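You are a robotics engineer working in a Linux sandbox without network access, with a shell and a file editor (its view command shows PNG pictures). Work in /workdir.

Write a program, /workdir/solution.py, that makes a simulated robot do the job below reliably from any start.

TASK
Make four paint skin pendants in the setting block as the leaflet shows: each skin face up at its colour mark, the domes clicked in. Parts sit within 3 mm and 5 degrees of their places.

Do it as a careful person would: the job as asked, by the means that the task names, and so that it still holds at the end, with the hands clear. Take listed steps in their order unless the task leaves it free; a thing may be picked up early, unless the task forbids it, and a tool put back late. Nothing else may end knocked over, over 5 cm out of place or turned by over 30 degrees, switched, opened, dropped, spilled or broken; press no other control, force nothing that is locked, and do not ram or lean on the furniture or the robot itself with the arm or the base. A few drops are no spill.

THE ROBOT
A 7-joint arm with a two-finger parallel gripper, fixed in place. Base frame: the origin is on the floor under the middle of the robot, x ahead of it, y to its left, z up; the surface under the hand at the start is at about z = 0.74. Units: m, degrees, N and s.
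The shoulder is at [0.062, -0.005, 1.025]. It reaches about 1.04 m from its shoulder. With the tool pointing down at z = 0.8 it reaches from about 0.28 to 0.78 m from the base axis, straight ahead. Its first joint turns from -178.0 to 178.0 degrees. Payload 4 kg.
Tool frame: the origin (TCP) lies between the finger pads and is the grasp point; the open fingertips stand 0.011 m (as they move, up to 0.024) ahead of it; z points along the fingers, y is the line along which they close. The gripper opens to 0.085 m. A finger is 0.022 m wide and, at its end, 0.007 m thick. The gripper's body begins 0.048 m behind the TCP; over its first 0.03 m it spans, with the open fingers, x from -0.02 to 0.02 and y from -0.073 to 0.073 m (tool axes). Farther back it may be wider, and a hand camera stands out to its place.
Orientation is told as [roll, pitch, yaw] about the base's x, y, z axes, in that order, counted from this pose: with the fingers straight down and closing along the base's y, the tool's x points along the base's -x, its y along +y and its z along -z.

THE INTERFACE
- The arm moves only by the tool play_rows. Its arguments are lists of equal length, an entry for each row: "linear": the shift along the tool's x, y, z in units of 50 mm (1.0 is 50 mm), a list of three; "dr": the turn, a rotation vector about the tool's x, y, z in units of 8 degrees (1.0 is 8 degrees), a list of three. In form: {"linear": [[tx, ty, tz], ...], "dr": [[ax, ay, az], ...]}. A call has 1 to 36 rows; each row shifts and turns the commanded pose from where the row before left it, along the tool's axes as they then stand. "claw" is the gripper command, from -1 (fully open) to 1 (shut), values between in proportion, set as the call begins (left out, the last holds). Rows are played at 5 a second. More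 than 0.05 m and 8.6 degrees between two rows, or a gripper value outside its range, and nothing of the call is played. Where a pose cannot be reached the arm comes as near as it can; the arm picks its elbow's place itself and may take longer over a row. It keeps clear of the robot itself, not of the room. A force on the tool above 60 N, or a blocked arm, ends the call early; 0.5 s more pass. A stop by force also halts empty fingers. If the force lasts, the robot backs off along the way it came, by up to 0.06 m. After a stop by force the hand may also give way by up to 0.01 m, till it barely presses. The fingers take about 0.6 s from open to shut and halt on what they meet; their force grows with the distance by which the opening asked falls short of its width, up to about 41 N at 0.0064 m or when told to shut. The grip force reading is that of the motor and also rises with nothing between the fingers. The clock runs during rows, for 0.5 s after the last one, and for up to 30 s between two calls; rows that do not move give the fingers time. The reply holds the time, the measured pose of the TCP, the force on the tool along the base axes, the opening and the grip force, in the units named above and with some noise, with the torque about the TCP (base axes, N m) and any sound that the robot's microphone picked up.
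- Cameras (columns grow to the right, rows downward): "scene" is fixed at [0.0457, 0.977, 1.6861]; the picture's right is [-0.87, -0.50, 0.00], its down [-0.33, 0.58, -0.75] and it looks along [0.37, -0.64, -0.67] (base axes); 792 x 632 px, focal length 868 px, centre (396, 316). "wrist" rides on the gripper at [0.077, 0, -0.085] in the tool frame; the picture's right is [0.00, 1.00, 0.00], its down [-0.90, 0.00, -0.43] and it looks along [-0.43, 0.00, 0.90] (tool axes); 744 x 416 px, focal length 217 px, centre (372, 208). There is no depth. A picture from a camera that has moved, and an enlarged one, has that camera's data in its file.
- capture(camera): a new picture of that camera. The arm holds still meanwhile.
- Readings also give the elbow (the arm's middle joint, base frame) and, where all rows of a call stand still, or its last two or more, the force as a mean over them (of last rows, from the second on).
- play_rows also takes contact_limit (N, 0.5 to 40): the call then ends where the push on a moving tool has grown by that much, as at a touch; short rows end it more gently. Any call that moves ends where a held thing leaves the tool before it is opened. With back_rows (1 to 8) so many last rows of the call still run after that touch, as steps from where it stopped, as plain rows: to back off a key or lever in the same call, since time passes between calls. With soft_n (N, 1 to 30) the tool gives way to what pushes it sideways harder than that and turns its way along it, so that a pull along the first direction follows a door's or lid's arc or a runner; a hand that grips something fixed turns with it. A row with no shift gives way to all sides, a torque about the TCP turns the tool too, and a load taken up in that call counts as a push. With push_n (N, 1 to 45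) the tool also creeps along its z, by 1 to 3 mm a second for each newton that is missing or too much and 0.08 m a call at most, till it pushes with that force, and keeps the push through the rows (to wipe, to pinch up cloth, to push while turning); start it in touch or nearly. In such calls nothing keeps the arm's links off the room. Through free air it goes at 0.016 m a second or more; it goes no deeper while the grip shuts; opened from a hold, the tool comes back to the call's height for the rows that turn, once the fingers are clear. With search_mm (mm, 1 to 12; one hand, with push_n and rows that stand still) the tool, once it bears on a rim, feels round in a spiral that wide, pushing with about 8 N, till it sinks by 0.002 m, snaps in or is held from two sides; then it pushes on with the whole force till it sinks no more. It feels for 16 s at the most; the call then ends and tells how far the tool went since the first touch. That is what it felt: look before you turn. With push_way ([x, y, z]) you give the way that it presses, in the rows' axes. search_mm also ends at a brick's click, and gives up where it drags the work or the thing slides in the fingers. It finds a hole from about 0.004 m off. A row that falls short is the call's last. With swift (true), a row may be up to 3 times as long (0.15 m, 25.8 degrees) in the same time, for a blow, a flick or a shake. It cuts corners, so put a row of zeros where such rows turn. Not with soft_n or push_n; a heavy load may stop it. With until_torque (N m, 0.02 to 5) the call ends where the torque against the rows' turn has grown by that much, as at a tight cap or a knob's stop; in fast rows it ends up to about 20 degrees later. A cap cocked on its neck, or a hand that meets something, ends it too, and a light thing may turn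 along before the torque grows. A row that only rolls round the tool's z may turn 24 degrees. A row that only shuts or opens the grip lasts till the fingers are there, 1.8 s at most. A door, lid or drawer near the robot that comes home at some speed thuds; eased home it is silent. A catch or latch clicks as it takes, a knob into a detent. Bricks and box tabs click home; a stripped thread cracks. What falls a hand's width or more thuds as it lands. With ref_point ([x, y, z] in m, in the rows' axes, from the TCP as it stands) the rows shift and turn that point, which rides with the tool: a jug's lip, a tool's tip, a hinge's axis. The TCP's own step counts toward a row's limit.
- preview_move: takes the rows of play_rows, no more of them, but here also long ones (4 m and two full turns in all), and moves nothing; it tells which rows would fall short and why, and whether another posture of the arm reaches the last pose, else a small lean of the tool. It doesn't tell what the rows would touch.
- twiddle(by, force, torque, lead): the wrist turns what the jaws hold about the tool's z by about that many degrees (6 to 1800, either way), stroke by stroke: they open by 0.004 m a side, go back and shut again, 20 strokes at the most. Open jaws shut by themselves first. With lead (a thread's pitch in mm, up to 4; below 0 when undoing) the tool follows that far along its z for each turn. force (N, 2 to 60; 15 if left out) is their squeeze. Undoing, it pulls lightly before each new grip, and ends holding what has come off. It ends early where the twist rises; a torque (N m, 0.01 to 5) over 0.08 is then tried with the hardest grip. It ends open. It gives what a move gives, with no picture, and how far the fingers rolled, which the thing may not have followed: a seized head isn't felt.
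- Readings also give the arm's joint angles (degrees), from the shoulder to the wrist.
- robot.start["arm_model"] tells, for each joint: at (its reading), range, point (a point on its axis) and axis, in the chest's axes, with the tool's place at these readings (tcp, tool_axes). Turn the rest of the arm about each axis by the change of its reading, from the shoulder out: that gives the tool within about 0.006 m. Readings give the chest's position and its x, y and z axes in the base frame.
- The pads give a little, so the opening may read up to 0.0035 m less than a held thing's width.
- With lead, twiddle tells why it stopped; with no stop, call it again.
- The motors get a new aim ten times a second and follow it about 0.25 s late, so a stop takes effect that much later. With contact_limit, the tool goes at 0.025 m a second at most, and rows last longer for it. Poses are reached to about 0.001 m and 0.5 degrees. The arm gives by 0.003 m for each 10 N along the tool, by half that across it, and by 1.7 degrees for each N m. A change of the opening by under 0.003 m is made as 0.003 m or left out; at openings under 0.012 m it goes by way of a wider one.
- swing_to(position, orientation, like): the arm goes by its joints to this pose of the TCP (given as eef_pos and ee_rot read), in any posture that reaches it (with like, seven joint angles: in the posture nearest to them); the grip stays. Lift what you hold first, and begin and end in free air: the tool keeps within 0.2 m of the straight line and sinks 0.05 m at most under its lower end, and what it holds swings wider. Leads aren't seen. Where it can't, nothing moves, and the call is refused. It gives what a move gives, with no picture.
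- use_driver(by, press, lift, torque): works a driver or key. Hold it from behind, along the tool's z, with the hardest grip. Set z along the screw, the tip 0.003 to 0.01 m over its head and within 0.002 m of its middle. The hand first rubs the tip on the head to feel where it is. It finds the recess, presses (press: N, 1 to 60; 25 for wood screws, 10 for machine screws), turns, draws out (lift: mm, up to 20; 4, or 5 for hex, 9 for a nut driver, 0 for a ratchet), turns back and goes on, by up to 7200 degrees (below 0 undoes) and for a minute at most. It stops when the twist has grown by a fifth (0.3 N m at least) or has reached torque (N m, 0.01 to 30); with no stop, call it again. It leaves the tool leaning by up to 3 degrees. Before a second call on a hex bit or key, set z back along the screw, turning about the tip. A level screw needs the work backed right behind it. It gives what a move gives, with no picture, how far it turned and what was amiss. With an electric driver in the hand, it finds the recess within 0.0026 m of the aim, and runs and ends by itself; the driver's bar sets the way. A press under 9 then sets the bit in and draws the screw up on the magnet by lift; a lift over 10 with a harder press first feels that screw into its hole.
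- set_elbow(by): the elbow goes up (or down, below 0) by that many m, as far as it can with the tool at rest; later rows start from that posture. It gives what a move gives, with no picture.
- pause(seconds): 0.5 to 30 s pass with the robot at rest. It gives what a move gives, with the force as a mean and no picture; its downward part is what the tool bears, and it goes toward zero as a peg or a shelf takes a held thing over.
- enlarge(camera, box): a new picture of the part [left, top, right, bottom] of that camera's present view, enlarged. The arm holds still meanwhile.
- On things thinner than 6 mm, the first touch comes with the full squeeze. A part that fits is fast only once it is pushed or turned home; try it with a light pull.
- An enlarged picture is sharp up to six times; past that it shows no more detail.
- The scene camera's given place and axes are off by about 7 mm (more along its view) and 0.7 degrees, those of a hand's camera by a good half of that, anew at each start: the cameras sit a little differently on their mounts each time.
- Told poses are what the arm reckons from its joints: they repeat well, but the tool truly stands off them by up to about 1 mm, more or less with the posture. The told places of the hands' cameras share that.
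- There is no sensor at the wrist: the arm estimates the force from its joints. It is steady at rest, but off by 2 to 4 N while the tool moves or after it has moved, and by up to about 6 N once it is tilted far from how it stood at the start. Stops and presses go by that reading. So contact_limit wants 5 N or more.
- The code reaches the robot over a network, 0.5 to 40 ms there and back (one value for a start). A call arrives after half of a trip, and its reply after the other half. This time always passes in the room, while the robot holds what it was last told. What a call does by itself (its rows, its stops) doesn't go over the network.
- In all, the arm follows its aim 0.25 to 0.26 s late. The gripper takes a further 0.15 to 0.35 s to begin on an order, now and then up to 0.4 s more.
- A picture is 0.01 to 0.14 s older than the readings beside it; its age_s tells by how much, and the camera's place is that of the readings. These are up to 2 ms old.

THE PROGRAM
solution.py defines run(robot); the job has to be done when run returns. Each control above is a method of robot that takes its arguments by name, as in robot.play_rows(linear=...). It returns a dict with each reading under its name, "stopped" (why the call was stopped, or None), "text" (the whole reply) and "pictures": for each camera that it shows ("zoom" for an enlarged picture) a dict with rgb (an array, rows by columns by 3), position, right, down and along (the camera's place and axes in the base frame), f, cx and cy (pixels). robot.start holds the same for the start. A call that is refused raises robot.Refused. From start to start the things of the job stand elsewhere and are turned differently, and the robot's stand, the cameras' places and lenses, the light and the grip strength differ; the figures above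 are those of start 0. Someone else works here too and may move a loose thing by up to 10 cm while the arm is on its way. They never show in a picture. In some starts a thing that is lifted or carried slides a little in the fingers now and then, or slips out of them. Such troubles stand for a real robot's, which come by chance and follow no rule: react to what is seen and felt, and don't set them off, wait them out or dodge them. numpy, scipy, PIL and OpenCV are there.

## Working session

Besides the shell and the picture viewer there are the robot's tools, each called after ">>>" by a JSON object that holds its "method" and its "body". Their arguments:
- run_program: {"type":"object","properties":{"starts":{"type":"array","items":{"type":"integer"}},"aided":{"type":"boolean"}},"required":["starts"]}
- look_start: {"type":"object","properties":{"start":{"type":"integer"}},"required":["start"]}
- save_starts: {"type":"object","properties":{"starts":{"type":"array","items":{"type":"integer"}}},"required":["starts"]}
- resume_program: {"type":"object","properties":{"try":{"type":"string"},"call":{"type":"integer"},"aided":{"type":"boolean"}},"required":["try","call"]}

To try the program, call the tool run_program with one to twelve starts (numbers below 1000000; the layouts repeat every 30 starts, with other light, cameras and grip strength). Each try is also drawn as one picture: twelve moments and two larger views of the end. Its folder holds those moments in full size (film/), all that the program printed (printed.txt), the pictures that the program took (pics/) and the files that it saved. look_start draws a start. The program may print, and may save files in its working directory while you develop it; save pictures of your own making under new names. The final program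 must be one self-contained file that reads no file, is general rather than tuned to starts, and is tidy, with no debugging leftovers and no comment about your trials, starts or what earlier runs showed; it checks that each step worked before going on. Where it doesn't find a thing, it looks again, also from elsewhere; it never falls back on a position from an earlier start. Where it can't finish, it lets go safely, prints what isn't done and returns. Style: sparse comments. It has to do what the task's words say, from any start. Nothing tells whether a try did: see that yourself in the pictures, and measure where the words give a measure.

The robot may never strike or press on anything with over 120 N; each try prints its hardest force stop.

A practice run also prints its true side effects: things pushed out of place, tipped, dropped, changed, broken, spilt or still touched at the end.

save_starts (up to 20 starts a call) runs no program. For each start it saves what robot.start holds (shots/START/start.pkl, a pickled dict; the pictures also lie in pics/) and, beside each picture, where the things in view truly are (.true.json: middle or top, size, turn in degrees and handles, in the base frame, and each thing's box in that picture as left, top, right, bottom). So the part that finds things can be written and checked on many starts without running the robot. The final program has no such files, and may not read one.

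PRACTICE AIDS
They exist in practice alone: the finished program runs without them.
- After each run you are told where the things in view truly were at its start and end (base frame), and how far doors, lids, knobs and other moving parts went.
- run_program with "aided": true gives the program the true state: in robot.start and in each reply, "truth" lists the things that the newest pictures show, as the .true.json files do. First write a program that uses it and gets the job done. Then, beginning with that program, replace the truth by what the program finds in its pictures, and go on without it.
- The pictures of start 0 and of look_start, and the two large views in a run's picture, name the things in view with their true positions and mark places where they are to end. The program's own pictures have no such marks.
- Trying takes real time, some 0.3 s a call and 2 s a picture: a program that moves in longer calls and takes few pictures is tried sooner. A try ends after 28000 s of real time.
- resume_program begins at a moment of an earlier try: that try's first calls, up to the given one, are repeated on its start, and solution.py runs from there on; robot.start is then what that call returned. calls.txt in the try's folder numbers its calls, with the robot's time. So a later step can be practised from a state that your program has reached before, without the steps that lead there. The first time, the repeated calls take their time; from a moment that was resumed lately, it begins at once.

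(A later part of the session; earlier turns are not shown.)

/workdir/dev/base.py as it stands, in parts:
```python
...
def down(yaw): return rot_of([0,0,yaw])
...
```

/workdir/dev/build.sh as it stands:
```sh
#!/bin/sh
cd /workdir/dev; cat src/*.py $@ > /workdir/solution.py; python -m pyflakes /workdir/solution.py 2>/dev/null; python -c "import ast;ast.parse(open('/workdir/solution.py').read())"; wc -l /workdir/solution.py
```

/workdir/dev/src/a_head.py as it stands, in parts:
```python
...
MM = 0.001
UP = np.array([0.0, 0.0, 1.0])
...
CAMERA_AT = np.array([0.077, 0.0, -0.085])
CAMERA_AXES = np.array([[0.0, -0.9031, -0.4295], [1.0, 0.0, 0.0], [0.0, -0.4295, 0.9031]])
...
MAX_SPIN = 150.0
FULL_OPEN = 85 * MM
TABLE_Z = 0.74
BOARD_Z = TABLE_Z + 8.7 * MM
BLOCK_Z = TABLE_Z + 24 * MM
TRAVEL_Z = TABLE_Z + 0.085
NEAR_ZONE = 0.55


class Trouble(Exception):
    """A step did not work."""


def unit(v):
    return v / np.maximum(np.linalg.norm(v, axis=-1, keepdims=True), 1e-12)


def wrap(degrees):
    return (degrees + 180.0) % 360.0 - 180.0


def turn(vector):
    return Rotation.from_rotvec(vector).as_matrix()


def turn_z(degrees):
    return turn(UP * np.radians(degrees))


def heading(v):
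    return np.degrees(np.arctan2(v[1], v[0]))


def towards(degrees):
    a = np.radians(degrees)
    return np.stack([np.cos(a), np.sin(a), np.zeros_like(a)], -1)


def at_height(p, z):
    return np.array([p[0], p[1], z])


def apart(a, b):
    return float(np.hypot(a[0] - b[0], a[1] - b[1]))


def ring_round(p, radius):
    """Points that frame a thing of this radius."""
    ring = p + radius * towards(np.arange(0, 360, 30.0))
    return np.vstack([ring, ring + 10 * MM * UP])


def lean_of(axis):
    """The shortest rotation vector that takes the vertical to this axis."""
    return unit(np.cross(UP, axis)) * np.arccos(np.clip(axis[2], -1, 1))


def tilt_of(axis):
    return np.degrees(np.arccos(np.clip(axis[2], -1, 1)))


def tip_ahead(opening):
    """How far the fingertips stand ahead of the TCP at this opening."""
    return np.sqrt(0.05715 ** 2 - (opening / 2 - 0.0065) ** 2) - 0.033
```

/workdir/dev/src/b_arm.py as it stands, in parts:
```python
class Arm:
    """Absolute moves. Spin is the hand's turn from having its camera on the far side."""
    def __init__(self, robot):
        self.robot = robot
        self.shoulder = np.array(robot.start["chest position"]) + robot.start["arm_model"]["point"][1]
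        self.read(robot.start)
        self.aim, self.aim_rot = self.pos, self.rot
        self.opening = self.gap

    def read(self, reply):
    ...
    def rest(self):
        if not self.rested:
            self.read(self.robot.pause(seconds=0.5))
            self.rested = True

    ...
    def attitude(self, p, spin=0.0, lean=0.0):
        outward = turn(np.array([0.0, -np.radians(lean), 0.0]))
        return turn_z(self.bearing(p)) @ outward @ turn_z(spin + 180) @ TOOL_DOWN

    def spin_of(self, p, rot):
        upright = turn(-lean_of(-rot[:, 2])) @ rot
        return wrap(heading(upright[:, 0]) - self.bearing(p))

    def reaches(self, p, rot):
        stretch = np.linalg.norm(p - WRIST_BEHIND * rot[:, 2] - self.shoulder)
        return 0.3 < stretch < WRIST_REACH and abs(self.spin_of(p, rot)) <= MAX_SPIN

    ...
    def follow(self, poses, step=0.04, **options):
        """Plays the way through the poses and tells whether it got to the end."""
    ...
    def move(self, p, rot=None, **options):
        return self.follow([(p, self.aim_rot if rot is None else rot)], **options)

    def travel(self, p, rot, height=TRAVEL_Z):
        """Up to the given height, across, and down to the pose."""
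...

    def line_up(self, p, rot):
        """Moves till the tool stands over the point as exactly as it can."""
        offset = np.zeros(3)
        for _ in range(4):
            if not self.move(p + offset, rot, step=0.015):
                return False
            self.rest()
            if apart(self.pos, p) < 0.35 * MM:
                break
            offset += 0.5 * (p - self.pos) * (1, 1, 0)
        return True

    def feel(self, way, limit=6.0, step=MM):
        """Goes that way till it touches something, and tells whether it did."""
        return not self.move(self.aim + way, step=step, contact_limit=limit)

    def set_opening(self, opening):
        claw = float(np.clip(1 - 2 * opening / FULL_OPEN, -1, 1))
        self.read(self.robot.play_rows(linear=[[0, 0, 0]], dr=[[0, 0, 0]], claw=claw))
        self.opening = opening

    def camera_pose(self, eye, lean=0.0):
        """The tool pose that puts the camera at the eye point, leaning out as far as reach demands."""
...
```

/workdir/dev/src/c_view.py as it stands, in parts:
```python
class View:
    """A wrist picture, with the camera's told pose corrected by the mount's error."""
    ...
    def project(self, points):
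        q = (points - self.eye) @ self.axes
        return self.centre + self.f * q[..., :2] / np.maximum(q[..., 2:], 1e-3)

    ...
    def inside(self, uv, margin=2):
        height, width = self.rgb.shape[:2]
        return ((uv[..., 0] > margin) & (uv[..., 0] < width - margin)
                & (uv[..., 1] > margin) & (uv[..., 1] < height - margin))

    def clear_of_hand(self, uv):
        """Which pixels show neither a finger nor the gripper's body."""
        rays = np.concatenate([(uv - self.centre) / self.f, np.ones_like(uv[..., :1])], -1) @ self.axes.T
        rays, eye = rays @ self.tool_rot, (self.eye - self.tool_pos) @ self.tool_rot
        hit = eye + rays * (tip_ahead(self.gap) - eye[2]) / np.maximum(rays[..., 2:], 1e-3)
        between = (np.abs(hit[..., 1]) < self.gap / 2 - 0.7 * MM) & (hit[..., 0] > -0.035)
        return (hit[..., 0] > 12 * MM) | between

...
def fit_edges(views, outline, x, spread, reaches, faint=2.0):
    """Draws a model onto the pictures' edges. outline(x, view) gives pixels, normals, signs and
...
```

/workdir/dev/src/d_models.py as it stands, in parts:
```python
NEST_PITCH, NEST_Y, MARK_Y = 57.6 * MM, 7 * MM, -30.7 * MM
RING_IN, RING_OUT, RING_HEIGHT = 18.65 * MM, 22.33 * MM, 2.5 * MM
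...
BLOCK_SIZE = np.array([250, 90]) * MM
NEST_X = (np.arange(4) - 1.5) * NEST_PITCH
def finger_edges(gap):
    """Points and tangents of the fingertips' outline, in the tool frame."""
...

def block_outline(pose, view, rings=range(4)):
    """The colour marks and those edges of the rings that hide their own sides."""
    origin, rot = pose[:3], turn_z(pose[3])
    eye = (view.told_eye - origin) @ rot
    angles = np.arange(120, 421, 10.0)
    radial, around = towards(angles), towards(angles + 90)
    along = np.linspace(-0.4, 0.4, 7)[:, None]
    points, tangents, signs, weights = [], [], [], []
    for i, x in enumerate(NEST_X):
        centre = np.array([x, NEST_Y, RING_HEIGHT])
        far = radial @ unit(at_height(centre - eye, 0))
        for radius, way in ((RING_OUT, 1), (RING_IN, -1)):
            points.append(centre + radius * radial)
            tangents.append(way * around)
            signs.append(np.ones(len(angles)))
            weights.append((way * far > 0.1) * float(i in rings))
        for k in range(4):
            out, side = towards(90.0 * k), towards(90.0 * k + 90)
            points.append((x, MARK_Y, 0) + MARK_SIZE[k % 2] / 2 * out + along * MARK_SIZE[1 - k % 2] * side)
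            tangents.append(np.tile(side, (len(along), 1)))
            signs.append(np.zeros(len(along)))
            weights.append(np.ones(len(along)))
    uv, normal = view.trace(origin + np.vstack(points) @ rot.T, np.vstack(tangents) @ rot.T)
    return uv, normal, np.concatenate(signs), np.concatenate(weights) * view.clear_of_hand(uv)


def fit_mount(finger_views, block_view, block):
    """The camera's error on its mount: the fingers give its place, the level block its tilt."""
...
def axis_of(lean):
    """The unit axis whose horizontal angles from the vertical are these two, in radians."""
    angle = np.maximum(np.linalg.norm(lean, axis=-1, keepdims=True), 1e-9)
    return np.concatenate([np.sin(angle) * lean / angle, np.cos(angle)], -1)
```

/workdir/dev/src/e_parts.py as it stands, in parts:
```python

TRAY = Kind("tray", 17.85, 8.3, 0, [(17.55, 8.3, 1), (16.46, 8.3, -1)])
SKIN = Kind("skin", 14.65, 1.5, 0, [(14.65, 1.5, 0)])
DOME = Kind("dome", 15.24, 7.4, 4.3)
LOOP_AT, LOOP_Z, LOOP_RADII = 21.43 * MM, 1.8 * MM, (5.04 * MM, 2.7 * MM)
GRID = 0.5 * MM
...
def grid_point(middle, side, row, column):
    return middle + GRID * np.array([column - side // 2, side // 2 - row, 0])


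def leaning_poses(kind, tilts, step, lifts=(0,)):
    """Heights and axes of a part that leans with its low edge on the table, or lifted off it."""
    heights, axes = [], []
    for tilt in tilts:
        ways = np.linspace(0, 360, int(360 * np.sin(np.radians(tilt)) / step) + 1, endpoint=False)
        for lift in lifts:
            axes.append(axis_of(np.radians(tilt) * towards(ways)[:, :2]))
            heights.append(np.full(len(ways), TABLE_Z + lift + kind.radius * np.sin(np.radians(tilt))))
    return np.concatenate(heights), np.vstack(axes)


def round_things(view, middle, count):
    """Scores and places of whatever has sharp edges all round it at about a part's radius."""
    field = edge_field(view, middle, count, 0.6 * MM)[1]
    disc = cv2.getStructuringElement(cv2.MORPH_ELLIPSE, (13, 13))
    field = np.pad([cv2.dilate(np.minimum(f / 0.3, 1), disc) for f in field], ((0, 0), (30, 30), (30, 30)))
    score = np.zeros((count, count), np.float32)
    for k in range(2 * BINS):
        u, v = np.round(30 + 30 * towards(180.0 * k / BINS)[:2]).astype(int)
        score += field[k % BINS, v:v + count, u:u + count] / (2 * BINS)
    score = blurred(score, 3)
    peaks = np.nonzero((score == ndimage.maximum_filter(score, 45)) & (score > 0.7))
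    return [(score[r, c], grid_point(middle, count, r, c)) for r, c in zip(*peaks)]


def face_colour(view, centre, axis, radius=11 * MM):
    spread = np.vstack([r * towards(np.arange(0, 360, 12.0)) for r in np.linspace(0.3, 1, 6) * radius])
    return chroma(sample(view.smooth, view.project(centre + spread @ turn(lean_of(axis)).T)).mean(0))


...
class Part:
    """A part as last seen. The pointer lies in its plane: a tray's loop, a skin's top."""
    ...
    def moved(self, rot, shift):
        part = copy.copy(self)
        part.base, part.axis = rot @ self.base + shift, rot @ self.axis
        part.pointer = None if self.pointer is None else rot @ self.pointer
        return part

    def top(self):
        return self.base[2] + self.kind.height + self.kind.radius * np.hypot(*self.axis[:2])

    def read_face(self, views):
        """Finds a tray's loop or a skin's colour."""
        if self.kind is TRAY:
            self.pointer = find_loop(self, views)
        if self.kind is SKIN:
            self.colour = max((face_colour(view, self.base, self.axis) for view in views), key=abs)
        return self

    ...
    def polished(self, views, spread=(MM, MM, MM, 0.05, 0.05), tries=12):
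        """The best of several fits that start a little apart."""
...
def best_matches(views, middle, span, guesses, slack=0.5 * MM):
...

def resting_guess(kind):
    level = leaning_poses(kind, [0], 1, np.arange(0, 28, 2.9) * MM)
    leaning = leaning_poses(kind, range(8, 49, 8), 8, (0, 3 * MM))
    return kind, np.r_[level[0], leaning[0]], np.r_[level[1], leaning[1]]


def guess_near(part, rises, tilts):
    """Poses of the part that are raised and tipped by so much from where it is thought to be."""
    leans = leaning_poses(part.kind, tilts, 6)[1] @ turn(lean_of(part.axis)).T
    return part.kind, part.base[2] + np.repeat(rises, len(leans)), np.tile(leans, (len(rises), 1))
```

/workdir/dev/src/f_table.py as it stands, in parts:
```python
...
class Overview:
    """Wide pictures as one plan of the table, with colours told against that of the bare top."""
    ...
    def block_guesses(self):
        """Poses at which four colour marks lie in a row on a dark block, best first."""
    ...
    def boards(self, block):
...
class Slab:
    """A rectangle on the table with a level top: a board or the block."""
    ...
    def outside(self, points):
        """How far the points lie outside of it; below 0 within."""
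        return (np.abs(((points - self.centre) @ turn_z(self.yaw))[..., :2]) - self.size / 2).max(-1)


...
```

```bash
cd /workdir/dev; cp -r src src_v1; python - <<'E'
import re
def sub(fn,a,b,cnt=1):
    s=open(fn).read(); assert a in s,(fn,a); open(fn,'w').write(s.replace(a,b,cnt))
# arm: drop line_up
s=open('src/b_arm.py').read()
i=s.index('    def line_up'); j=s.index('    def feel')
open('src/b_arm.py','w').write(s[:i]+s[j:])
sub('src/b_arm.py','''        claw = float(np.clip(1 - 2 * opening / FULL_OPEN, -1, 1))
        self.read(self.robot.play_rows(linear=[[0, 0, 0]], dr=[[0, 0, 0]], claw=claw))
        self.opening = opening
''','''        if opening != self.opening:
            claw = float(np.clip(1 - 2 * opening / FULL_OPEN, -1, 1))
            self.read(self.robot.play_rows(linear=[[0, 0, 0]], dr=[[0, 0, 0]], claw=claw))
            self.opening = opening
''')
sub('src/b_arm.py','self.opening = self.gap','self.opening = None')
E
cat > src/g_eyes.py <<'E'


class Eyes:
    """The wrist camera."""

    def __init__(self, arm):
        picture = arm.robot.start["pictures"]["wrist"]
        self.arm, self.f = arm, picture["f"]
        self.centre, self.size = np.array([picture["cx"], picture["cy"]]), np.array(picture["rgb"].shape[1::-1])
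        self.mount = np.zeros(6)

    def stand(self, spot, height, out=0.0, side=0.0, lean=0.0):
        """Puts the camera at this height over the table, so far outward and leftward of the spot."""
        outward = towards(self.arm.bearing(spot))
        pose = self.arm.camera_pose(at_height(spot, TABLE_Z + height) + out * outward + side * np.cross(UP, outward), lean)
        self.arm.set_opening(FULL_OPEN)
        if pose is not None:
            self.arm.travel(*pose)

    def look(self, points):
        """An enlarged picture that frames the points."""
        arm = self.arm
        arm.rest()
        local = ((points - arm.pos) @ arm.rot - CAMERA_AT - self.mount[:3]) @ CAMERA_AXES @ turn(self.mount[3:])
        uv = self.centre + self.f * local[:, :2] / np.maximum(local[:, 2:], MM)
        low, high = np.clip(uv.min(0), 0, self.size), np.clip(uv.max(0), 0, self.size)
        size = self.size * max(((high - low) / self.size).max(), 1 / 6)
        corner = np.clip((low + high - size) / 2, 0, self.size - size)
        box = np.round(np.r_[corner, corner + size]).astype(int).tolist()
        return View(arm.robot.enlarge(camera="wrist", box=box)["pictures"]["zoom"], arm.pos, arm.gap, self.mount)

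    def look_at(self, part, margin):
        return self.look(ring_round(part.base, part.kind.radius + margin))

    def overhead(self, bearing, radius):
        arm = self.arm
        self.stand(arm.shoulder + radius * towards(bearing), 0.39, lean=16)
        arm.rest()
        return View(arm.robot.capture(camera="wrist")["pictures"]["wrist"], arm.pos, arm.gap, self.mount)

    def finger_views(self, bearing):
        """Pictures of the fingertips against the table, at two openings."""
        arm = self.arm
        p = at_height(arm.shoulder + 0.45 * towards(bearing), TABLE_Z + 0.12)
        arm.travel(p, arm.attitude(p))
        views = []
        for opening in (40 * MM, FULL_OPEN):
            arm.set_opening(opening)
            frame = np.vstack([finger_edges(opening + 20 * MM)[0] + (x * MM, 0, 0) for x in (-15, 15)])
            views.insert(0, self.look(arm.pos + frame @ arm.rot.T))
        return views

    def view_from(self, standpoint, spot):
        self.stand(spot, *standpoint)
        return self.look(ring_round(spot, 31 * MM))

    def identify(self, spot):
        """What lies at this spot, seen from three sides; None if it is no part."""
        spot = at_height(spot, TABLE_Z + 8 * MM)
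        views = [self.view_from(STANDPOINTS[0], spot)]
        found = [p for p in round_things(views[0], spot + 8 * MM * UP, 160) if apart(p, spot) < 18 * MM]
        if not found:
            return None
        middle = min(found, key=lambda p: apart(p, spot))
        views += [self.view_from(standpoint, middle - 8 * MM * UP) for standpoint in STANDPOINTS[1:]]
        parts = best_matches(views, middle, 12 * MM, [resting_guess(kind) for kind in KINDS])
        best = max(part.score for part in parts)
        parts = [part.polished(views) for part in parts if part.score > max(0.25, 0.8 * best)]
        best = max(parts, key=lambda part: part.score * part.share, default=None)
        return best.read_face(views) if best and best.share > 0.55 else None
E
cat > src/h_bench.py <<'E'


class Bench:
    """What is known of the things on the table, and the search for them."""

    def __init__(self, eyes):
        self.eyes, self.arm = eyes, eyes.arm
        self.block, self.boards, self.hues = None, [], None
        self.filled = [0] * 4
        self.parts, self.spots, self.doubts, self.posts = [], [], [], []
        self.map = self.overhangs = None
        self.unsearched = np.zeros((0, 3))

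    def nest(self, i):
        return self.block.centre + turn_z(self.block.yaw) @ (NEST_X[i], NEST_Y, 0)

    def loop_way(self):
        return towards(self.block.yaw + 90)

    def block_pose(self):
        return np.r_[self.block.centre, self.block.yaw]

    def set_block(self, pose):
        self.block = Slab(pose[:3], pose[3], BLOCK_SIZE)

    def fit_block(self, view, pose, reach, held=None):
        """Draws the block onto a picture; tells whether it is there."""
        def outline(pose, view):
            uv, normal, sign, weight = block_outline(pose, view, np.equal(self.filled, 0))
            if held:
                hull = cv2.convexHull(view.project(ring_round(held.base, held.kind.radius + 9 * MM)).astype(np.float32))
                weight = weight * [cv2.pointPolygonTest(hull, tuple(p), False) < 0 for p in uv]
            return uv, normal, sign, weight

        pose, share = fit_edges([view], outline, pose, [reach] * 3 + [reach / 2 / MM], (18, 12, 7, 4, 2, 2))
        if share > 0.55:
            self.set_block(pose)
        return share > 0.55

    def see_block(self, i, held=None):
        """Measures the block anew round nest i, from where the hand stands."""
        view = self.eyes.look(ring_round(self.nest(i) - 8 * MM * self.loop_way(), 50 * MM))
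        return self.fit_block(view, self.block_pose(), 1.5 * MM, held)

    def block_view(self, pose):
        """A picture of the whole block from above."""
        self.eyes.stand(pose[:3], 0.235, 0.01)
        frame = [ring_round(pose[:3] + turn_z(pose[3]) @ (x, -5 * MM, 0), 45 * MM) for x in NEST_X[[0, 3]]]
        return self.eyes.look(np.vstack(frame))

    def find_block(self):
        first = self.arm.bearing(self.arm.pos if self.block is None else self.block.centre)
        for turned, radius in ((0, 0.58), (-25, 0.58), (25, 0.58), (0, 0.48), (-55, 0.55), (55, 0.55), (0, 0.66),
                               (-90, 0.55), (90, 0.55)):
            view = self.eyes.overhead(np.clip(first + turned, -150, 150), radius)
            for pose in Overview([view], at_height(view.eye, BLOCK_Z)).block_guesses():
                view = self.block_view(pose)
                closer = Overview([view], pose[:3]).block_guesses()
                if self.fit_block(view, closer[0] if closer else pose, 4 * MM):
                    return
        raise Trouble("the setting block is not to be seen")

    def calibrate(self):
        """Learns how the camera sits on its mount, and the marks' colours."""
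        for turned in (0, -20, 20):
            fingers = self.eyes.finger_views(self.arm.bearing(self.block.centre) + turned)
            view = self.block_view(self.block_pose())
            mount, pose, share = fit_mount(fingers, view, self.block_pose())
            if share > 0.35 and abs(pose[2] - BLOCK_Z) < 3 * MM:
                self.eyes.mount = mount
                self.set_block(pose)
                marks = [self.nest(i) + (MARK_Y - NEST_Y) * self.loop_way() for i in range(4)]
                self.hues = np.array([face_colour(view, mark, UP, 5 * MM) for mark in marks])
                return
            self.find_block()
        raise Trouble("the camera cannot be squared with the fingers")

    def survey(self):
        """Maps the table and notes the round things on and by the boards."""
        bearing = self.arm.bearing(self.block.centre)
        views = [self.eyes.overhead(bearing + turned, radius) for turned, radius in ((-25, 0.58), (0, 0.58), (22, 0.66))]
        self.map = Overview(views, at_height(self.block.centre, BOARD_Z - 2 * MM))
        self.boards = self.map.boards(self.block)
        self.overhangs = self.map.overhang(self.boards + [self.block])
        for board in self.boards:
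            self.search_round([board.centre])
            self.unsearched = self.unsearched[board.outside(self.unsearched) < 20 * MM]
            while len(self.unsearched):
                self.search_on()
        self.search_round([self.block.centre] + [board.centre for board in self.boards])

    def overhang(self, points):
        return self.map.read(self.overhangs, points)

    def places(self):
        """A grid over the free top within reach."""
        points = self.map.points[::8, ::8].reshape(-1, 3)
        reach = np.linalg.norm((points - self.arm.shoulder)[:, :2], axis=1)
        return points[(self.overhang(points) < 15 * MM) & (reach > 0.3) & (reach < 0.92)]

    def search_round(self, way):
        """Starts a new search that spreads out from these points."""
        points = self.places()
        distance = np.min([np.linalg.norm((points - p)[:, :2], axis=1) for p in way], axis=0)
        self.unsearched = points[np.argsort(distance)][:np.count_nonzero(distance < 0.45)]

    def search_on(self):
        """Takes a picture of the next patch and notes the round things in it."""
        first = self.unsearched[0]
        patch = self.unsearched[np.linalg.norm(self.unsearched - first, axis=1) < 0.07]
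        middle = at_height(patch.mean(0), TABLE_Z + 16 * MM)
        self.eyes.stand(middle, 0.27, -0.02)
        view = self.eyes.look(ring_round(middle, 0.07))
        uv = view.project(self.unsearched[:, None] + ring_round(np.zeros(3), 27 * MM))
        shown = (view.inside(uv) & view.clear_of_hand(uv)).all(1)
        shown[0] |= not shown.any() or apart(middle, first) < 10 * MM
        self.unsearched = self.unsearched[~shown]
        for spot in round_things(view, middle, 560):
            known = self.spots + [part.base for part in self.parts] + [self.nest(i) for i in range(4)]
            if all(apart(spot, p) > 14 * MM for p in known) and self.overhang(spot[None])[0] < 15 * MM:
                self.spots.append(spot)

    def examine(self, spot):
        """Identifies what lies at the spot and puts it on record."""
        part = self.eyes.identify(spot)
        self.doubts = [other for other in self.doubts if apart(other, spot) > 14 * MM] + ([] if part else [spot])
        if part and not any(count and apart(part.base, self.nest(i)) < 4 * MM for i, count in enumerate(self.filled)):
            self.parts = [other for other in self.parts if apart(other.base, part.base) > 10 * MM] + [part]
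            if tilt_of(part.axis) < 2.5:
                rests = [z for z in (TABLE_Z, BOARD_Z, BLOCK_Z) if abs(z - part.base[2]) < 2.2 * MM]
                part.base, part.axis = at_height(part.base, rests[0] if rests else part.base[2]), UP
                if part.kind is SKIN and not rests:
                    self.posts.append(part.base)

    def look_for(self, way):
        """Looks for a part that was lost somewhere along this way."""
        count = len(self.parts)
        self.search_round(way)
        for _ in range(8):
            if len(self.parts) > count or not len(self.unsearched):
                return
            known = len(self.spots)
            self.search_on()
            while len(self.spots) > known:
                self.examine(self.spots.pop())

    def mark_of(self, colour):
        """The number of the mark that has this colour, or None."""
        off = np.abs(np.angle(self.hues * np.conj(colour), deg=True))
        return int(off.argmin()) if abs(colour) > 0.12 and off.min() < 35 else None

    def find(self, kind, i):
        """A loose part of this kind for nest i."""
        while True:
            for part in sorted(self.parts, key=lambda part: apart(part.base, self.nest(i))):
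                if part.kind is kind and (kind is not SKIN or self.mark_of(part.colour) == i):
                    return part
            if self.spots:
                self.spots.sort(key=lambda spot: -apart(spot, self.arm.pos))
                self.examine(self.spots.pop())
            elif len(self.unsearched):
                self.search_on()
            else:
                self.spots = self.doubts + [part.base for part in self.parts]
                self.spots += [self.nest(k) for k in range(4) if not self.filled[k]]
                self.parts, self.doubts = [], []
                self.survey()
                raise Trouble(f"no {kind.name} is to be found")

    def forget(self, part):
        self.parts = [other for other in self.parts if other is not part]

    def heights(self, points, without=None):
        """The height of whatever lies under each point."""
        height = np.full(points.shape[:-1], TABLE_Z)
        for slab in self.boards + [self.block]:
            height = np.where(slab.outside(points) < 4 * MM, np.maximum(height, slab.centre[2]), height)
        rounds = [(part.base, part.kind.radius + 3 * MM, part.top()) for part in self.parts if part is not without]
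        loops = [part.base + LOOP_AT * part.pointer for part in self.parts if part.kind is TRAY and part.pointer is not None]
        rounds += [(loop, 7 * MM, loop[2] + 2.5 * MM) for loop in loops]
        rounds += [(spot, 24 * MM, TABLE_Z + 25 * MM) for spot in self.spots]
        rounds += [(post, 11 * MM, post[2]) for post in self.posts]
        for i, count in enumerate(self.filled):
            rounds += [(self.nest(i), RING_OUT, BLOCK_Z + RING_HEIGHT), (self.nest(i), TRAY.radius, BLOCK_Z + TOPS[count])]
        for centre, radius, top in rounds:
            near = np.linalg.norm((points - centre)[..., :2], axis=-1) < radius
            height = np.where(near, np.maximum(height, top), height)
        return height

    def free_place(self, kind):
        """The nearest level place with room for the fingers: a post for a skin, else a board if possible."""
        taken = self.spots + self.doubts + [part.base for part in self.parts]
        posts = [post for post in self.posts if all(apart(post, p) > 30 * MM for p in taken)]
        if kind is SKIN and posts:
            return min(posts, key=lambda post: apart(post, self.arm.pos))
        points = self.places()
        reach = np.linalg.norm((points - self.arm.shoulder)[:, :2], axis=1)
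        points = points[(reach > 0.42) & (reach < 0.66) & (self.block.outside(points) > 45 * MM)]
        height = self.heights(points)
        inner = self.heights(points[:, None] + ring_round(np.zeros(3), 28 * MM))
        outer = self.heights(points[:, None] + ring_round(np.zeros(3), 40 * MM))
        unfit = (np.abs(inner - height[:, None]).max(1) > MM) | (outer.max(1) > height + MM)
        for p in taken + self.posts:
            unfit |= np.linalg.norm((points - p)[:, :2], axis=1) < 55 * MM
        cost = np.linalg.norm((points - self.arm.pos)[:, :2], axis=1) + 0.25 * (height < BOARD_Z - MM) + 10 * unfit
        return at_height(points[cost.argmin()], height[cost.argmin()])
E
cat > src/i_hand.py <<'E'


GRIP_HEIGHT = {TRAY: 4.2 * MM, SKIN: -1.5 * MM, DOME: 3.4 * MM}
HIGHEST_GRIP = {TRAY: 6.2 * MM, SKIN: 0.8 * MM, DOME: 5.2 * MM}
FINGER_ROOM = 11 * MM
SQUEEZE = 3.5 * MM
HAND_CORNERS = np.array([(100, 25, -75), (100, -25, -75), (20, 73, -48), (20, -73, -48), (-20, 73, -48),
                         (-20, -73, -48), (-45, 0, -130), (-45, 0, -310), (45, 0, -310), (0, 45, -310),
                         (0, -45, -310)]) * MM


def finger_points(opening):
    """Points on the fingers' ends and outer sides, in the tool frame."""
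    return np.array([(x * MM, side * (opening / 2 + out * MM), tip_ahead(opening) - back * MM)
                     for x in np.linspace(-11, 11, 5) for side in (-1, 1)
                     for out, back in ((0, 0), (7.5, 0), (11, 10), (16, 22))])


def levelling(part, pointer):
    """The turn that lays the part level with its pointer this way."""
    level = turn(-lean_of(part.axis))
    return turn_z(heading(pointer) - heading(level @ part.pointer)) @ level


class Hand:
    """Picks parts up and sets them down. The held part is kept in the tool frame."""

    def __init__(self, bench):
        self.bench, self.eyes, self.arm = bench, bench.eyes, bench.arm
        self.held = None
        self.chance = np.random.default_rng(0)

    def crowding(self, p, rot):
        """A cost for the hand's coming near the leaflet, which leans away from the work."""
        corners = p + HAND_CORNERS @ rot.T
        room = np.maximum(0.45 * (corners[:, 2] - TABLE_Z) - 20 * MM, 0)
        return max((self.bench.overhang(corners) - room).max(), 0) / (4 * MM)

    def plan_grip(self, part, nest, whim):
        """The best tool pose across the part. A slanted grip costs a second one, from a level place."""
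        arm, kind = self.arm, part.kind
        upright, width = turn(lean_of(part.axis)), 2 * kind.radius
        fingers = np.vstack([finger_points(width + FINGER_ROOM), finger_points(width)])
        options = []
        for way in np.arange(0, 360, 7.5):
            across, fancy = upright @ towards(way), whim * self.chance.random()
            for slant in (0, -8, 8, -16, 16, -24, 24, -32, 32, -40, 40):
                along = turn(across * np.radians(slant)) @ -part.axis
                rot = np.c_[np.cross(across, along), across, along]
                lean = tilt_of(-along)
                cost = fancy + (lean / 20) ** 2 + abs(arm.spin_of(part.base, rot)) / 300 + (slant != 0) * 3 + abs(slant) / 30
                if part.pointer is not None and not slant:
                    cost += 6 * (not arm.reaches(nest + 0.03 * UP, levelling(part, self.bench.loop_way()) @ rot))
                    cost += 2 * (part.pointer @ across) ** 2 + 0.7 * (part.pointer @ rot[:, 0] < 0)
                if lean < 38:
                    options.append((cost, rot))
        best = (np.inf, None)
        for cost, rot in sorted(options, key=lambda option: option[0]):
            if cost >= best[0]:
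                break
            for shift in (0, -5 * MM, 5 * MM):
                p = part.base + GRIP_HEIGHT[kind] * part.axis + shift * rot[:, 0] - tip_ahead(width) * rot[:, 2]
                if not (arm.reaches(p, rot) and arm.reaches(p - 0.03 * rot[:, 2], rot)):
                    continue
                points = p + fingers @ rot.T
                gap = 0.1 * MM if kind is SKIN else 0.8 * MM
                rise = max((self.bench.heights(points, part) + gap - points[:, 2]).max() / part.axis[2], 0)
                excess = max(GRIP_HEIGHT[kind] + rise - HIGHEST_GRIP[kind], 0)
                total = cost + (rise + 5 * excess + 0.1 * abs(shift)) / MM + self.crowding(p, rot)
                if total < best[0]:
                    best = (total, (p + (rise - excess) * part.axis, rot))
        if best[1] is None:
            raise Trouble(f"a {kind.name} lies out of reach")
        return best[1]

    def holds(self):
        return self.held is not None and self.arm.gap > 2 * self.held.kind.radius - SQUEEZE / 2 - 0.4 * MM

    def in_world(self):
        return self.held.moved(self.arm.rot, self.arm.pos)

    def note_held(self, part):
        self.held = part.moved(self.arm.rot.T, -self.arm.rot.T @ self.arm.pos)

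    def pick(self, part, nest, whim):
        arm, kind = self.arm, part.kind
        p, rot = self.plan_grip(part, nest, whim)
        along = rot[:, 2]
        arm.set_opening(2 * kind.radius + FINGER_ROOM)
        if not arm.travel(p - 0.028 * along, rot):
            raise Trouble(f"the hand cannot get over a {kind.name}")
        self.bench.forget(part)
        seen = locate(part, [self.eyes.look_at(part, 11 * MM)], 5 * MM)
        if not seen.is_there():
            raise Lost(f"a {kind.name} is no longer where it was", [part.base])
        p = p + (seen.base - part.base) * (1, 1, 0)
        lies_flat = kind is SKIN and not any(apart(post, part.base) < 8 * MM for post in self.bench.posts)
        arm.move(p - 14 * MM * along)
        if arm.feel(p - arm.aim + lies_flat * 3 * MM * along, step=(1 if lies_flat else 2) * MM) and not lies_flat:
            arm.move(arm.pos - 0.8 * MM * along)
        if (p - arm.pos) @ along < 4 * MM:
            arm.set_opening(2 * kind.radius - SQUEEZE)
            self.note_held(seen)
            self.held.base[1] = 0
        if not self.holds():
            self.let_go(2 * kind.radius + FINGER_ROOM)
            raise Lost(f"the fingers missed a {kind.name}", [part.base])
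        clear = arm.aim - 8 * MM * along
        self.carry([(clear, rot), (at_height(clear, TRAVEL_Z), rot)], 0.015)
        self.check_held()

    def check_grip(self, since):
        if not self.holds():
            name, self.held = self.held.kind.name, None
            raise Lost(f"a {name} slipped from the fingers", np.linspace(since, self.arm.pos, 5))

    def carry(self, poses, step=0.03):
        since = self.arm.pos
        arrived = self.arm.follow(poses, step)
        self.check_grip(since)
        if not arrived:
            raise Trouble("the hand cannot get there")

    def check_held(self):
        """Measures how the part sits between the fingers, where it may have slid or swung."""
        self.arm.rest()
        self.check_grip(self.arm.pos)
        part = self.in_world()
        views = [self.eyes.look_at(part, 11 * MM)]
        kept = locate(part, views, 1.5 * MM)
        swings = np.radians(np.arange(-42, 43, 3))[:, None] * self.arm.rot[:, 1]
        slid = locate(part, views, 9 * MM, np.arange(-8, 7) * MM, turn(swings) @ part.axis)
        seen = slid if slid.score > 1.15 * kept.score else kept
        if not seen.is_there():
            raise Trouble(f"a {part.kind.name} cannot be made out in the fingers")
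        self.note_held(seen.read_face(views))

    def pose_for(self, place, pointer=None):
        """The tool pose that has the held part level at the place."""
        arm, part, across = self.arm, self.in_world(), self.bench.loop_way()
        if pointer is not None and part.pointer is not None:
            rots = [levelling(part, pointer) @ arm.rot]
        else:
            level = turn(-lean_of(part.axis)) @ arm.rot
            rots = [turn_z(heading(across) - heading(level[:, 1]) + angle) @ level for angle in np.arange(0, 360, 15.0)]

        def cost(rot):
            p = place - rot @ self.held.base
            turning = abs(arm.spin_of(p, rot) - arm.spin_of(arm.pos, arm.rot))
            return (100 * (not arm.reaches(at_height(p, TRAVEL_Z), rot)) + self.crowding(p, rot) + turning / 90
                    + 2 * abs(rot[:, 1] @ across))

        rot = min(rots, key=cost)
        return place - rot @ self.held.base, rot

    def let_go(self, opening):
        arm = self.arm
        arm.set_opening(opening)
        self.held = None
        clear = arm.aim - 15 * MM * arm.aim_rot[:, 2]
        arm.follow([(clear, arm.aim_rot), (at_height(clear, TRAVEL_Z), arm.aim_rot)], 0.01)

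    def set_aside(self):
        """Lays the held part down on a free, level place."""
        arm, kind = self.arm, self.held.kind
        place = self.bench.free_place(kind)
        p, rot = self.pose_for(place)
        height = max(arm.aim[2], TRAVEL_Z)
        self.carry([(at_height(arm.aim, height), arm.aim_rot)] * 2 + [(at_height(p, height), rot)] * 2 + [(p + 18 * MM * UP, rot)])
        arm.feel(-30 * MM * UP, step=1.5 * MM)
        self.let_go(2 * kind.radius + FINGER_ROOM)
        self.bench.examine(place)
E
cat > src/j_job.py <<'E'


STEPS = ("tray", "skin", "dome", "click", "last look")
SEAT = {TRAY: 0.0, SKIN: 3.2 * MM, DOME: 6.0 * MM}
DOME_TOP = 12.8 * MM
LANE = 62 * MM
TRIES = 3


class Job:
    def __init__(self, robot):
        self.arm = Arm(robot)
        self.eyes = Eyes(self.arm)
        self.bench = Bench(self.eyes)
        self.hand = Hand(self.bench)
        self.stage = [0] * 4
        self.failures = np.zeros((4, len(STEPS)), int)

    def fall_back(self, i, stage):
        self.stage[i] = self.bench.filled[i] = stage

    def fetch(self, kind, i):
        """Gets a part for nest i squarely into the hand."""
        bench, hand = self.bench, self.hand
        for _ in range(4):
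            if not hand.held:
                hand.pick(bench.find(kind, i), bench.nest(i), self.failures[i, self.stage[i]])
            p, rot = hand.pose_for(bench.nest(i), bench.loop_way())
            oriented = kind is not TRAY or hand.held.pointer is not None
            if oriented and tilt_of(-rot[:, 2]) < 8 and abs(self.arm.spin_of(p, rot)) < MAX_SPIN + 8:
                return
            hand.set_aside()
        raise Trouble(f"no square grip on a {kind.name}")

    def bring(self, i):
        """Carries the part round the other nests to where the camera has nest i in full view."""
        arm, bench, hand = self.arm, self.bench, self.hand
        nest, across = bench.nest(i), bench.loop_way()
        p, rot = hand.pose_for(nest, across)
        aside = (arm.aim - nest) @ across
        way = []
        if apart(arm.aim, nest) > LANE:
            lane = np.copysign(LANE, aside)
            way = [(arm.aim + (lane - aside) * across, arm.aim_rot)] * int(abs(aside) < LANE) + [(nest + lane * across, rot)]
        way.append((p - 0.04 * rot[:, 0], rot))
        hand.carry([(at_height(p, TRAVEL_Z), rot) for p, rot in way])
        if not bench.see_block(i, hand.in_world()):
            hand.set_aside()
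            bench.find_block()
            raise Trouble("the block was not where it had been")

    def insert(self, i):
        """Lowers the held part onto its seat; it lifts and tries again if it comes down high or off centre."""
        arm, bench, hand, kind = self.arm, self.bench, self.hand, self.hand.held.kind
        self.bring(i)
        seat, brink = bench.nest(i), RING_HEIGHT
        if kind is not TRAY:
            tray = Part(TRAY, seat, UP)
            tray = locate(tray, [self.eyes.look_at(tray, 10 * MM)], 3 * MM)
            if not tray.is_there():
                hand.set_aside()
                self.settle(i)
                raise Trouble("the tray was not to be made out")
            seat, brink = tray.base + SEAT[kind] * UP, TOPS[1] - SEAT[kind]
        shift = np.zeros(3)
        for attempt in range(5):
            hover = seat + shift + (brink + 11 * MM) * UP
            hand.carry([(at_height(arm.aim, max(arm.aim[2], hover[2] + tip_ahead(arm.gap))), arm.aim_rot),
                        hand.pose_for(hover, bench.loop_way())], 0.02)
            hand.check_held()
            p, rot = hand.pose_for(hover, bench.loop_way())
            arm.follow([(p - k * MM * UP, rot) for k in (2, 24)], MM, contact_limit=6)
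            arm.rest()
            hand.check_grip(arm.pos)
            miss = hand.in_world().base - seat
            off_centre = np.hypot(*miss[:2]) > 0.7 * MM
            if (not off_centre) if kind is SKIN else miss[2] < 0.6 * brink:
                break
            if miss[2] > brink + 4 * MM and kind is TRAY:
                bench.spots.append(seat)
                raise Trouble("something lies in the nest")
            shift = shift - 0.5 * miss * (1, 1, 0) if off_centre else 0.8 * MM * towards(137.0 * attempt)
        hand.let_go(2 * kind.radius + 7 * MM)

    def review(self, i):
        """Looks at nest i from three sides. Gives the tray, and the part that sits askew, if any."""
        bench, eyes = self.bench, self.eyes
        eyes.stand(bench.nest(i), *STANDPOINTS[0])
        if not bench.see_block(i):
            bench.find_block()
        nest = bench.nest(i)
        views = [eyes.view_from(standpoint, nest) for standpoint in STANDPOINTS]
        tray = locate(Part(TRAY, nest, UP), views, 9 * MM, np.arange(3) * 1.5 * MM, axes_round((0, 5, 10)))
        if not tray.is_there():
            self.fall_back(i, 0)
            raise Lost("the tray is not in its nest", [nest])
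        tray.read_face(views)
        turned = tray.pointer is None or abs(wrap(heading(tray.pointer) - heading(bench.loop_way()))) > 3
        if turned or apart(tray.base, nest) > 2 * MM or tilt_of(tray.axis) > 2.6:
            return tray, tray
        if bench.filled[i] == 1:
            return tray, None
        colour = min((face_colour(view, tray.base + TRAY.wall * UP, UP, 8 * MM) for view in views), key=abs)
        if bench.mark_of(colour) != i:
            self.fall_back(i, 1)
            raise Lost("the skin is not in its tray", [nest])
        kind = KINDS[bench.filled[i] - 1]
        top = locate(Part(kind, tray.base + SEAT[kind] * UP, UP), views, 9 * MM, np.arange(-1, 7) * MM, axes_round((0, 5, 10, 15)))
        askew = top.is_there() and (apart(top.base, tray.base) > 2.5 * MM or tilt_of(top.axis) > 5)
        return tray, top if askew and self.stage[i] < 4 else None

    def nudge(self, part, tray):
        """Pushes a skin or dome that has caught on the rim back to the tray's middle."""
        arm, opening = self.arm, 2 * part.kind.radius + 5 * MM
        way = unit(at_height(tray.base - part.base, 0))
        p = at_height(part.base, tray.base[2] + TOPS[1] + tip_ahead(opening))
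        rot = min((arm.attitude(p, wrap(heading(way) + angle - arm.bearing(p))) for angle in (-90, 90)),
                  key=lambda rot: abs(arm.spin_of(p, rot)))
        arm.set_opening(opening)
        arm.travel(p + 12 * MM * UP, rot)
        arm.feel(-15 * MM * UP)
        arm.move(arm.pos + 0.5 * MM * UP)
        arm.feel(at_height(tray.base - arm.aim, 0) + 2.5 * MM * way)
        self.hand.let_go(opening + 4 * MM)

    def settle(self, i):
        """Checks the parts in nest i and puts right what sits askew. Gives the tray."""
        bench = self.bench
        for attempt in range(4):
            tray, askew = self.review(i)
            if askew is None:
                return tray
            if askew is not tray:
                self.nudge(askew, tray)
            elif bench.filled[i] == 1:
                self.fall_back(i, 0)
                bench.parts.append(tray)
                raise Trouble("the tray sits askew")
            else:
                self.hand.pick(tray, bench.nest(i), attempt)
                self.insert(i)
        raise Trouble("a part stays askew")

    def set_part(self, i):
        kind = KINDS[self.stage[i]]
        if self.bench.filled[i] == self.stage[i]:
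            self.fetch(kind, i)
            try:
                self.insert(i)
            except Lost as lost:
                if apart(lost.way[-1], self.bench.nest(i)) > 25 * MM:
                    raise
            self.bench.filled[i] += 1
        self.settle(i)

    def click(self, i):
        """Presses the dome with the shut fingers till it snaps in."""
        arm, bench = self.arm, self.bench
        nest = bench.nest(i)
        touch = nest + (SEAT[DOME] + DOME_TOP + tip_ahead(0)) * UP
        arm.set_opening(0)
        arm.travel(touch + 8 * MM * UP, arm.attitude(nest))
        touched, clicked = arm.feel(-13 * MM * UP), False
        while touched and not clicked and arm.force[2] < 35 and arm.aim[2] > touch[2] - 18 * MM:
            arm.move(arm.aim - 2 * MM * UP)
            clicked = "snap" in arm.text or "click" in arm.text
        arm.move(touch + 5 * MM * UP, step=0.005)
        arm.move(at_height(arm.aim, TRAVEL_Z))
        if not touched:
            self.fall_back(i, 2)
            raise Lost("the dome is not in its tray", [nest])
        if not clicked:
            self.settle(i)
            raise Trouble("the dome did not click")

    def take_step(self, i):
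        stage = self.stage[i]
        try:
            try:
                (self.set_part, self.set_part, self.set_part, self.click, self.settle)[stage](i)
                self.stage[i] += 1
            except Trouble as trouble:
                print(f"Pendant {i + 1}, {STEPS[stage]}: {trouble}.")
                self.failures[i, stage] += 1
                if not self.hand.held:
                    raise
                self.hand.set_aside()
        except Lost as lost:
            self.bench.look_for(lost.way)
        except Trouble:
            self.hand.held = None

    def work(self):
        self.bench.find_block()
        self.bench.calibrate()
        self.bench.survey()
        while True:
            due = [i for i, stage in enumerate(self.stage) if stage < len(STEPS) and self.failures[i, stage] < TRIES]
            if not due:
                return
            self.take_step(min(due, key=lambda i: (0, 1, 3, 2, 4)[self.stage[i]]))


def run(robot):
    job = Job(robot)
    try:
        job.work()
    except Trouble as trouble:
        print(trouble)
    job.arm.move(at_height(job.arm.aim, TABLE_Z + 0.15))
    for i, stage in enumerate(job.stage):
        if stage < len(STEPS):
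            print(f"Not done: pendant {i + 1} lacks", ", ".join(STEPS[stage:]))
E
python - <<'E'
def sub(fn,a,b,cnt=1):
    s=open(fn).read(); assert a in s,(fn,a); open(fn,'w').write(s.replace(a,b,cnt))
sub('src/a_head.py','''    """A step did not work."""
''','''    """A step did not work."""


class Lost(Trouble):
    """A part has gone astray somewhere along a way."""

    def __init__(self, why, way):
        super().__init__(why)
        self.way = way
''')
sub('src/a_head.py','NEAR_ZONE = 0.55\n','NEAR_ZONE = 0.55\nSTANDPOINTS = ((0.185, 0.03, 0), (0.185, -0.03, 0.08), (0.185, -0.03, -0.08))\n')
sub('src/d_models.py','def block_outline(pose, view, rings=range(4)):','def block_outline(pose, view, empty=(True,) * 4):')
sub('src/d_models.py','float(i in rings)','float(empty[i])')
sub('src/e_parts.py','LOOP_AT, LOOP_Z,','KINDS = (TRAY, SKIN, DOME)\nTOPS = np.array([0, 9.5, 9.5, 19]) * MM\nLOOP_AT, LOOP_Z,')
sub('src/e_parts.py','[(17.55, 8.3, 1), (16.46, 8.3, -1)]','[(17.55, 8.3, 0), (16.46, 8.3, 0)]')
sub('src/e_parts.py','Scores and places of','Places of')
sub('src/e_parts.py','[(score[r, c], grid_point(middle, count, r, c)) for','[grid_point(middle, count, r, c) for')
s=open('src/e_parts.py').read()
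i=s.index('def leaning_poses'); j=s.index('def round_things')
s=s[:i]+'''def axes_round(tilts, step=6):
    """Axes at these tilts from the vertical, in all directions, about a step of degrees apart."""
    counts = [int(360 * np.sin(np.radians(tilt)) / step) + 1 for tilt in tilts]
    return np.vstack([axis_of(np.radians(tilt) * towards(np.arange(count) * 360.0 / count)[:, :2])
                      for tilt, count in zip(tilts, counts)])


'''+s[j:]
i=s.index('def resting_guess')
s=s[:i]+'''def resting_guess(kind):
    """Poses of a part that lies level at any height, or leans with its low edge on the table."""
    level, leaning = TABLE_Z + np.arange(0, 28, 2.9) * MM, axes_round(range(8, 49, 8), 8)
    propped = TABLE_Z + kind.radius * np.hypot(leaning[:, 0], leaning[:, 1])
    return kind, np.r_[level, propped, propped + 3 * MM], np.vstack([np.tile(UP, (len(level), 1)), leaning, leaning])


def locate(part, views, span, rises=(0,), axes=None):
    """The best pose within span of where the part is thought to be, raised and tipped as given."""
    spread = [MM, MM, MM if len(rises) > 1 else 0.1 * MM] + [0.003 if axes is None else 0.04] * 2
    axes = part.axis[None] if axes is None else axes
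    guess = part.kind, part.base[2] + np.repeat(rises, len(axes)), np.tile(axes, (len(rises), 1))
    seen = best_matches(views, part.base + part.kind.wall * UP, span, [guess], 0.3 * MM)[0].polished(views, spread)
    seen.pointer, seen.colour = part.pointer, part.colour
    return seen
'''
s=s.replace('''    def top(self):''','''    def is_there(self):
        return self.score > 0.35 and self.share > 0.55

    def top(self):''')
open('src/e_parts.py','w').write(s)
E
cat > trace.py <<'E'


# ---- development tracing
import time as _time, functools as _ft, pickle as _pk, traceback as _tb
np.set_printoptions(precision=1, suppress=True, linewidth=200)
_S = dict(t=0.0, n=0, truth=None, rec=[], views={})
_F = open('trace.txt', 'w')
def _d(p):
    if p is None: return 'None'
    return '%s %s tilt %.1f sc %.2f sh %.2f %s' % (p.kind.name, p.base * 1e3, tilt_of(p.axis), p.score, p.share,
        ('ptr %.1f' % heading(p.pointer)) if p.pointer is not None else ('hue %.0f %.2f' % (np.angle(p.colour, deg=True), abs(p.colour)) if p.kind is SKIN else ''))
def _pd(p): return p and dict(kind=p.kind.name, base=p.base, axis=p.axis, pointer=p.pointer, score=p.score, share=p.share, colour=p.colour)
def _log(*a): print('%6.1f #%d' % (_S['t'], _S['n']), *a, file=_F, flush=True)
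_print = print
def print(*a, **k):
    if 'file' in k: return _print(*a, **k)
    _log('>>>', *a); _print('%.0f' % _S['t'], *a)
def _wrap(cls, name, after):
    f = getattr(cls, name)
    @_ft.wraps(f)
    def g(self, *a, **k):
        r = f(self, *a, **k); m = after(self, r, *a, **k)
        if m is not None: _log(name, m)
        return r
    setattr(cls, name, g)
class _Robot:
    def __init__(s, r): s.r = r; s.start = r.start; s.Refused = r.Refused
    def __getattr__(s, n):
        f = getattr(s.r, n)
        def g(**k):
            o = f(**k); _S['n'] += 1; _S['t'] = o.get('clock', _S['t'])
            if o.get('truth'): _S['truth'] = o['truth']
            t = o['text']
            if o.get('stopped') or 'heard' in t or 'out of reach' in t:
                st = (o.get('stopped') or '')
                _log('   !', st[:18] if 'changed by as much' in st else st[:200], [l[:110] for l in t.split('\n') if 'heard' in l or 'out of reach' in l] or '', np.array(o['eef_pos']) * 1e3, o['contact_force'], o['finger_gap'])
            return o
        return g
def _view(s, r, picture, tool_pos, gap, mount):
    s.no = _S['n']; _S['views'][s.no] = dict(p=tool_pos, gap=gap, mount=mount, truth=_S['truth'], t=_S['t'])
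_wrap(View, '__init__', _view)
_locate = locate
def locate(part, views, span, rises=(0,), axes=None):
    r = _locate(part, views, span, rises, axes)
    who = _tb.extract_stack(limit=2)[0].name
    _S['rec'].append(dict(who=who, part=_pd(part), views=[v.no for v in views], span=span, rises=rises, axes=axes, result=_pd(r)))
    _log('  ' + who, _d(r), 'd', (r.base - part.base) * 1e3, 'dt %.1f' % np.degrees(np.arccos(min(1, r.axis @ part.axis))))
    return r
def _ident(s, r, spot):
    _S['rec'].append(dict(who='identify', spot=spot, n=_S['n'], result=_pd(r)))
    return '%s -> %s' % (spot[:2] * 1e3, _d(r))
_wrap(Eyes, 'identify', _ident)
_wrap(Bench, 'find_block', lambda s, r: s.block_pose() * (1e3, 1e3, 1e3, 1))
_wrap(Bench, 'calibrate', lambda s, r: '%s %s %s hues %s' % (s.eyes.mount[:3] * 1e3, np.degrees(s.eyes.mount[3:]), s.block_pose() * (1e3, 1e3, 1e3, 1), np.angle(s.hues, deg=True)))
def _survey(s, r):
    im = s.map.rgb.copy(); im[s.overhangs > 0] = im[s.overhangs > 0] * .6 + (100, 0, 0)
    for b in s.boards: im[np.abs(b.outside(s.map.points)) < .0012] = (0, 255, 0)
    for p in s.spots: im[np.abs(np.linalg.norm((s.map.points - p)[..., :2], axis=2) - .024) < .001] = (255, 255, 0)
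    cv2.imwrite('map.png', np.clip(im[..., ::-1], 0, 255).astype(np.uint8))
    return '%d spots, boards %s' % (len(s.spots), [(b.size * 1e3).round().tolist() for b in s.boards])
_wrap(Bench, 'survey', _survey)
_wrap(Bench, 'look_for', lambda s, r, way: '%d parts %d spots' % (len(s.parts), len(s.spots)))
_wrap(Bench, 'free_place', lambda s, r, *a: r * 1e3)
_wrap(Hand, 'plan_grip', lambda s, r, part, *a: '%s lean %.0f slant %.0f spin %.0f h %.1f' % (part.kind.name, tilt_of(-r[1][:, 2]), np.degrees(np.arccos(min(1, -r[1][:, 2] @ part.axis))), s.arm.spin_of(*r), 1e3 * (r[0] + tip_ahead(2 * part.kind.radius) * r[1][:, 2] - part.base) @ part.axis))
_wrap(Hand, 'check_held', lambda s, r: 'base %s axis %s gap %.1f %s' % (s.held.base * 1e3, np.degrees(s.held.axis[:2]), s.arm.gap * 1e3, '' if s.held.pointer is None else 'ptr %.1f' % heading(s.held.pointer)))
_let_go = Hand.let_go
def _lg(s, *a):
    if s.held: _log('let_go at', s.in_world().base * 1e3, 'spin %.0f lean %.1f' % (s.arm.spin_of(s.arm.pos, s.arm.rot), tilt_of(-s.arm.rot[:, 2])))
    return _let_go(s, *a)
Hand.let_go = _lg
_wrap(Bench, 'see_block', lambda s, r, i, *a: '%s nest %d %s yaw %.1f' % (r, i, s.nest(i) * 1e3, s.block.yaw))
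_wrap(Job, 'review', lambda s, r, i: 'loop %s askew %s' % (None if r[0].pointer is None else '%.1f' % wrap(heading(r[0].pointer) - heading(s.bench.loop_way())), r[1] and r[1].kind.name))
_wrap(Job, 'nudge', lambda s, r, *a: '')
_wrap(Job, 'take_step', lambda s, r, i: '=========== %d %s' % (i, s.stage))
_run = run
def run(robot):
    t = _time.time()
    try: _run(_Robot(robot))
    finally:
        _pk.dump(dict(rec=_S['rec'], views=_S['views']), open('rec.pkl', 'wb'))
        print('end, %d calls, real %.0f s' % (_S['n'], _time.time() - t))
E
./build.sh trace.py
```

```text
1451 /workdir/solution.py
```

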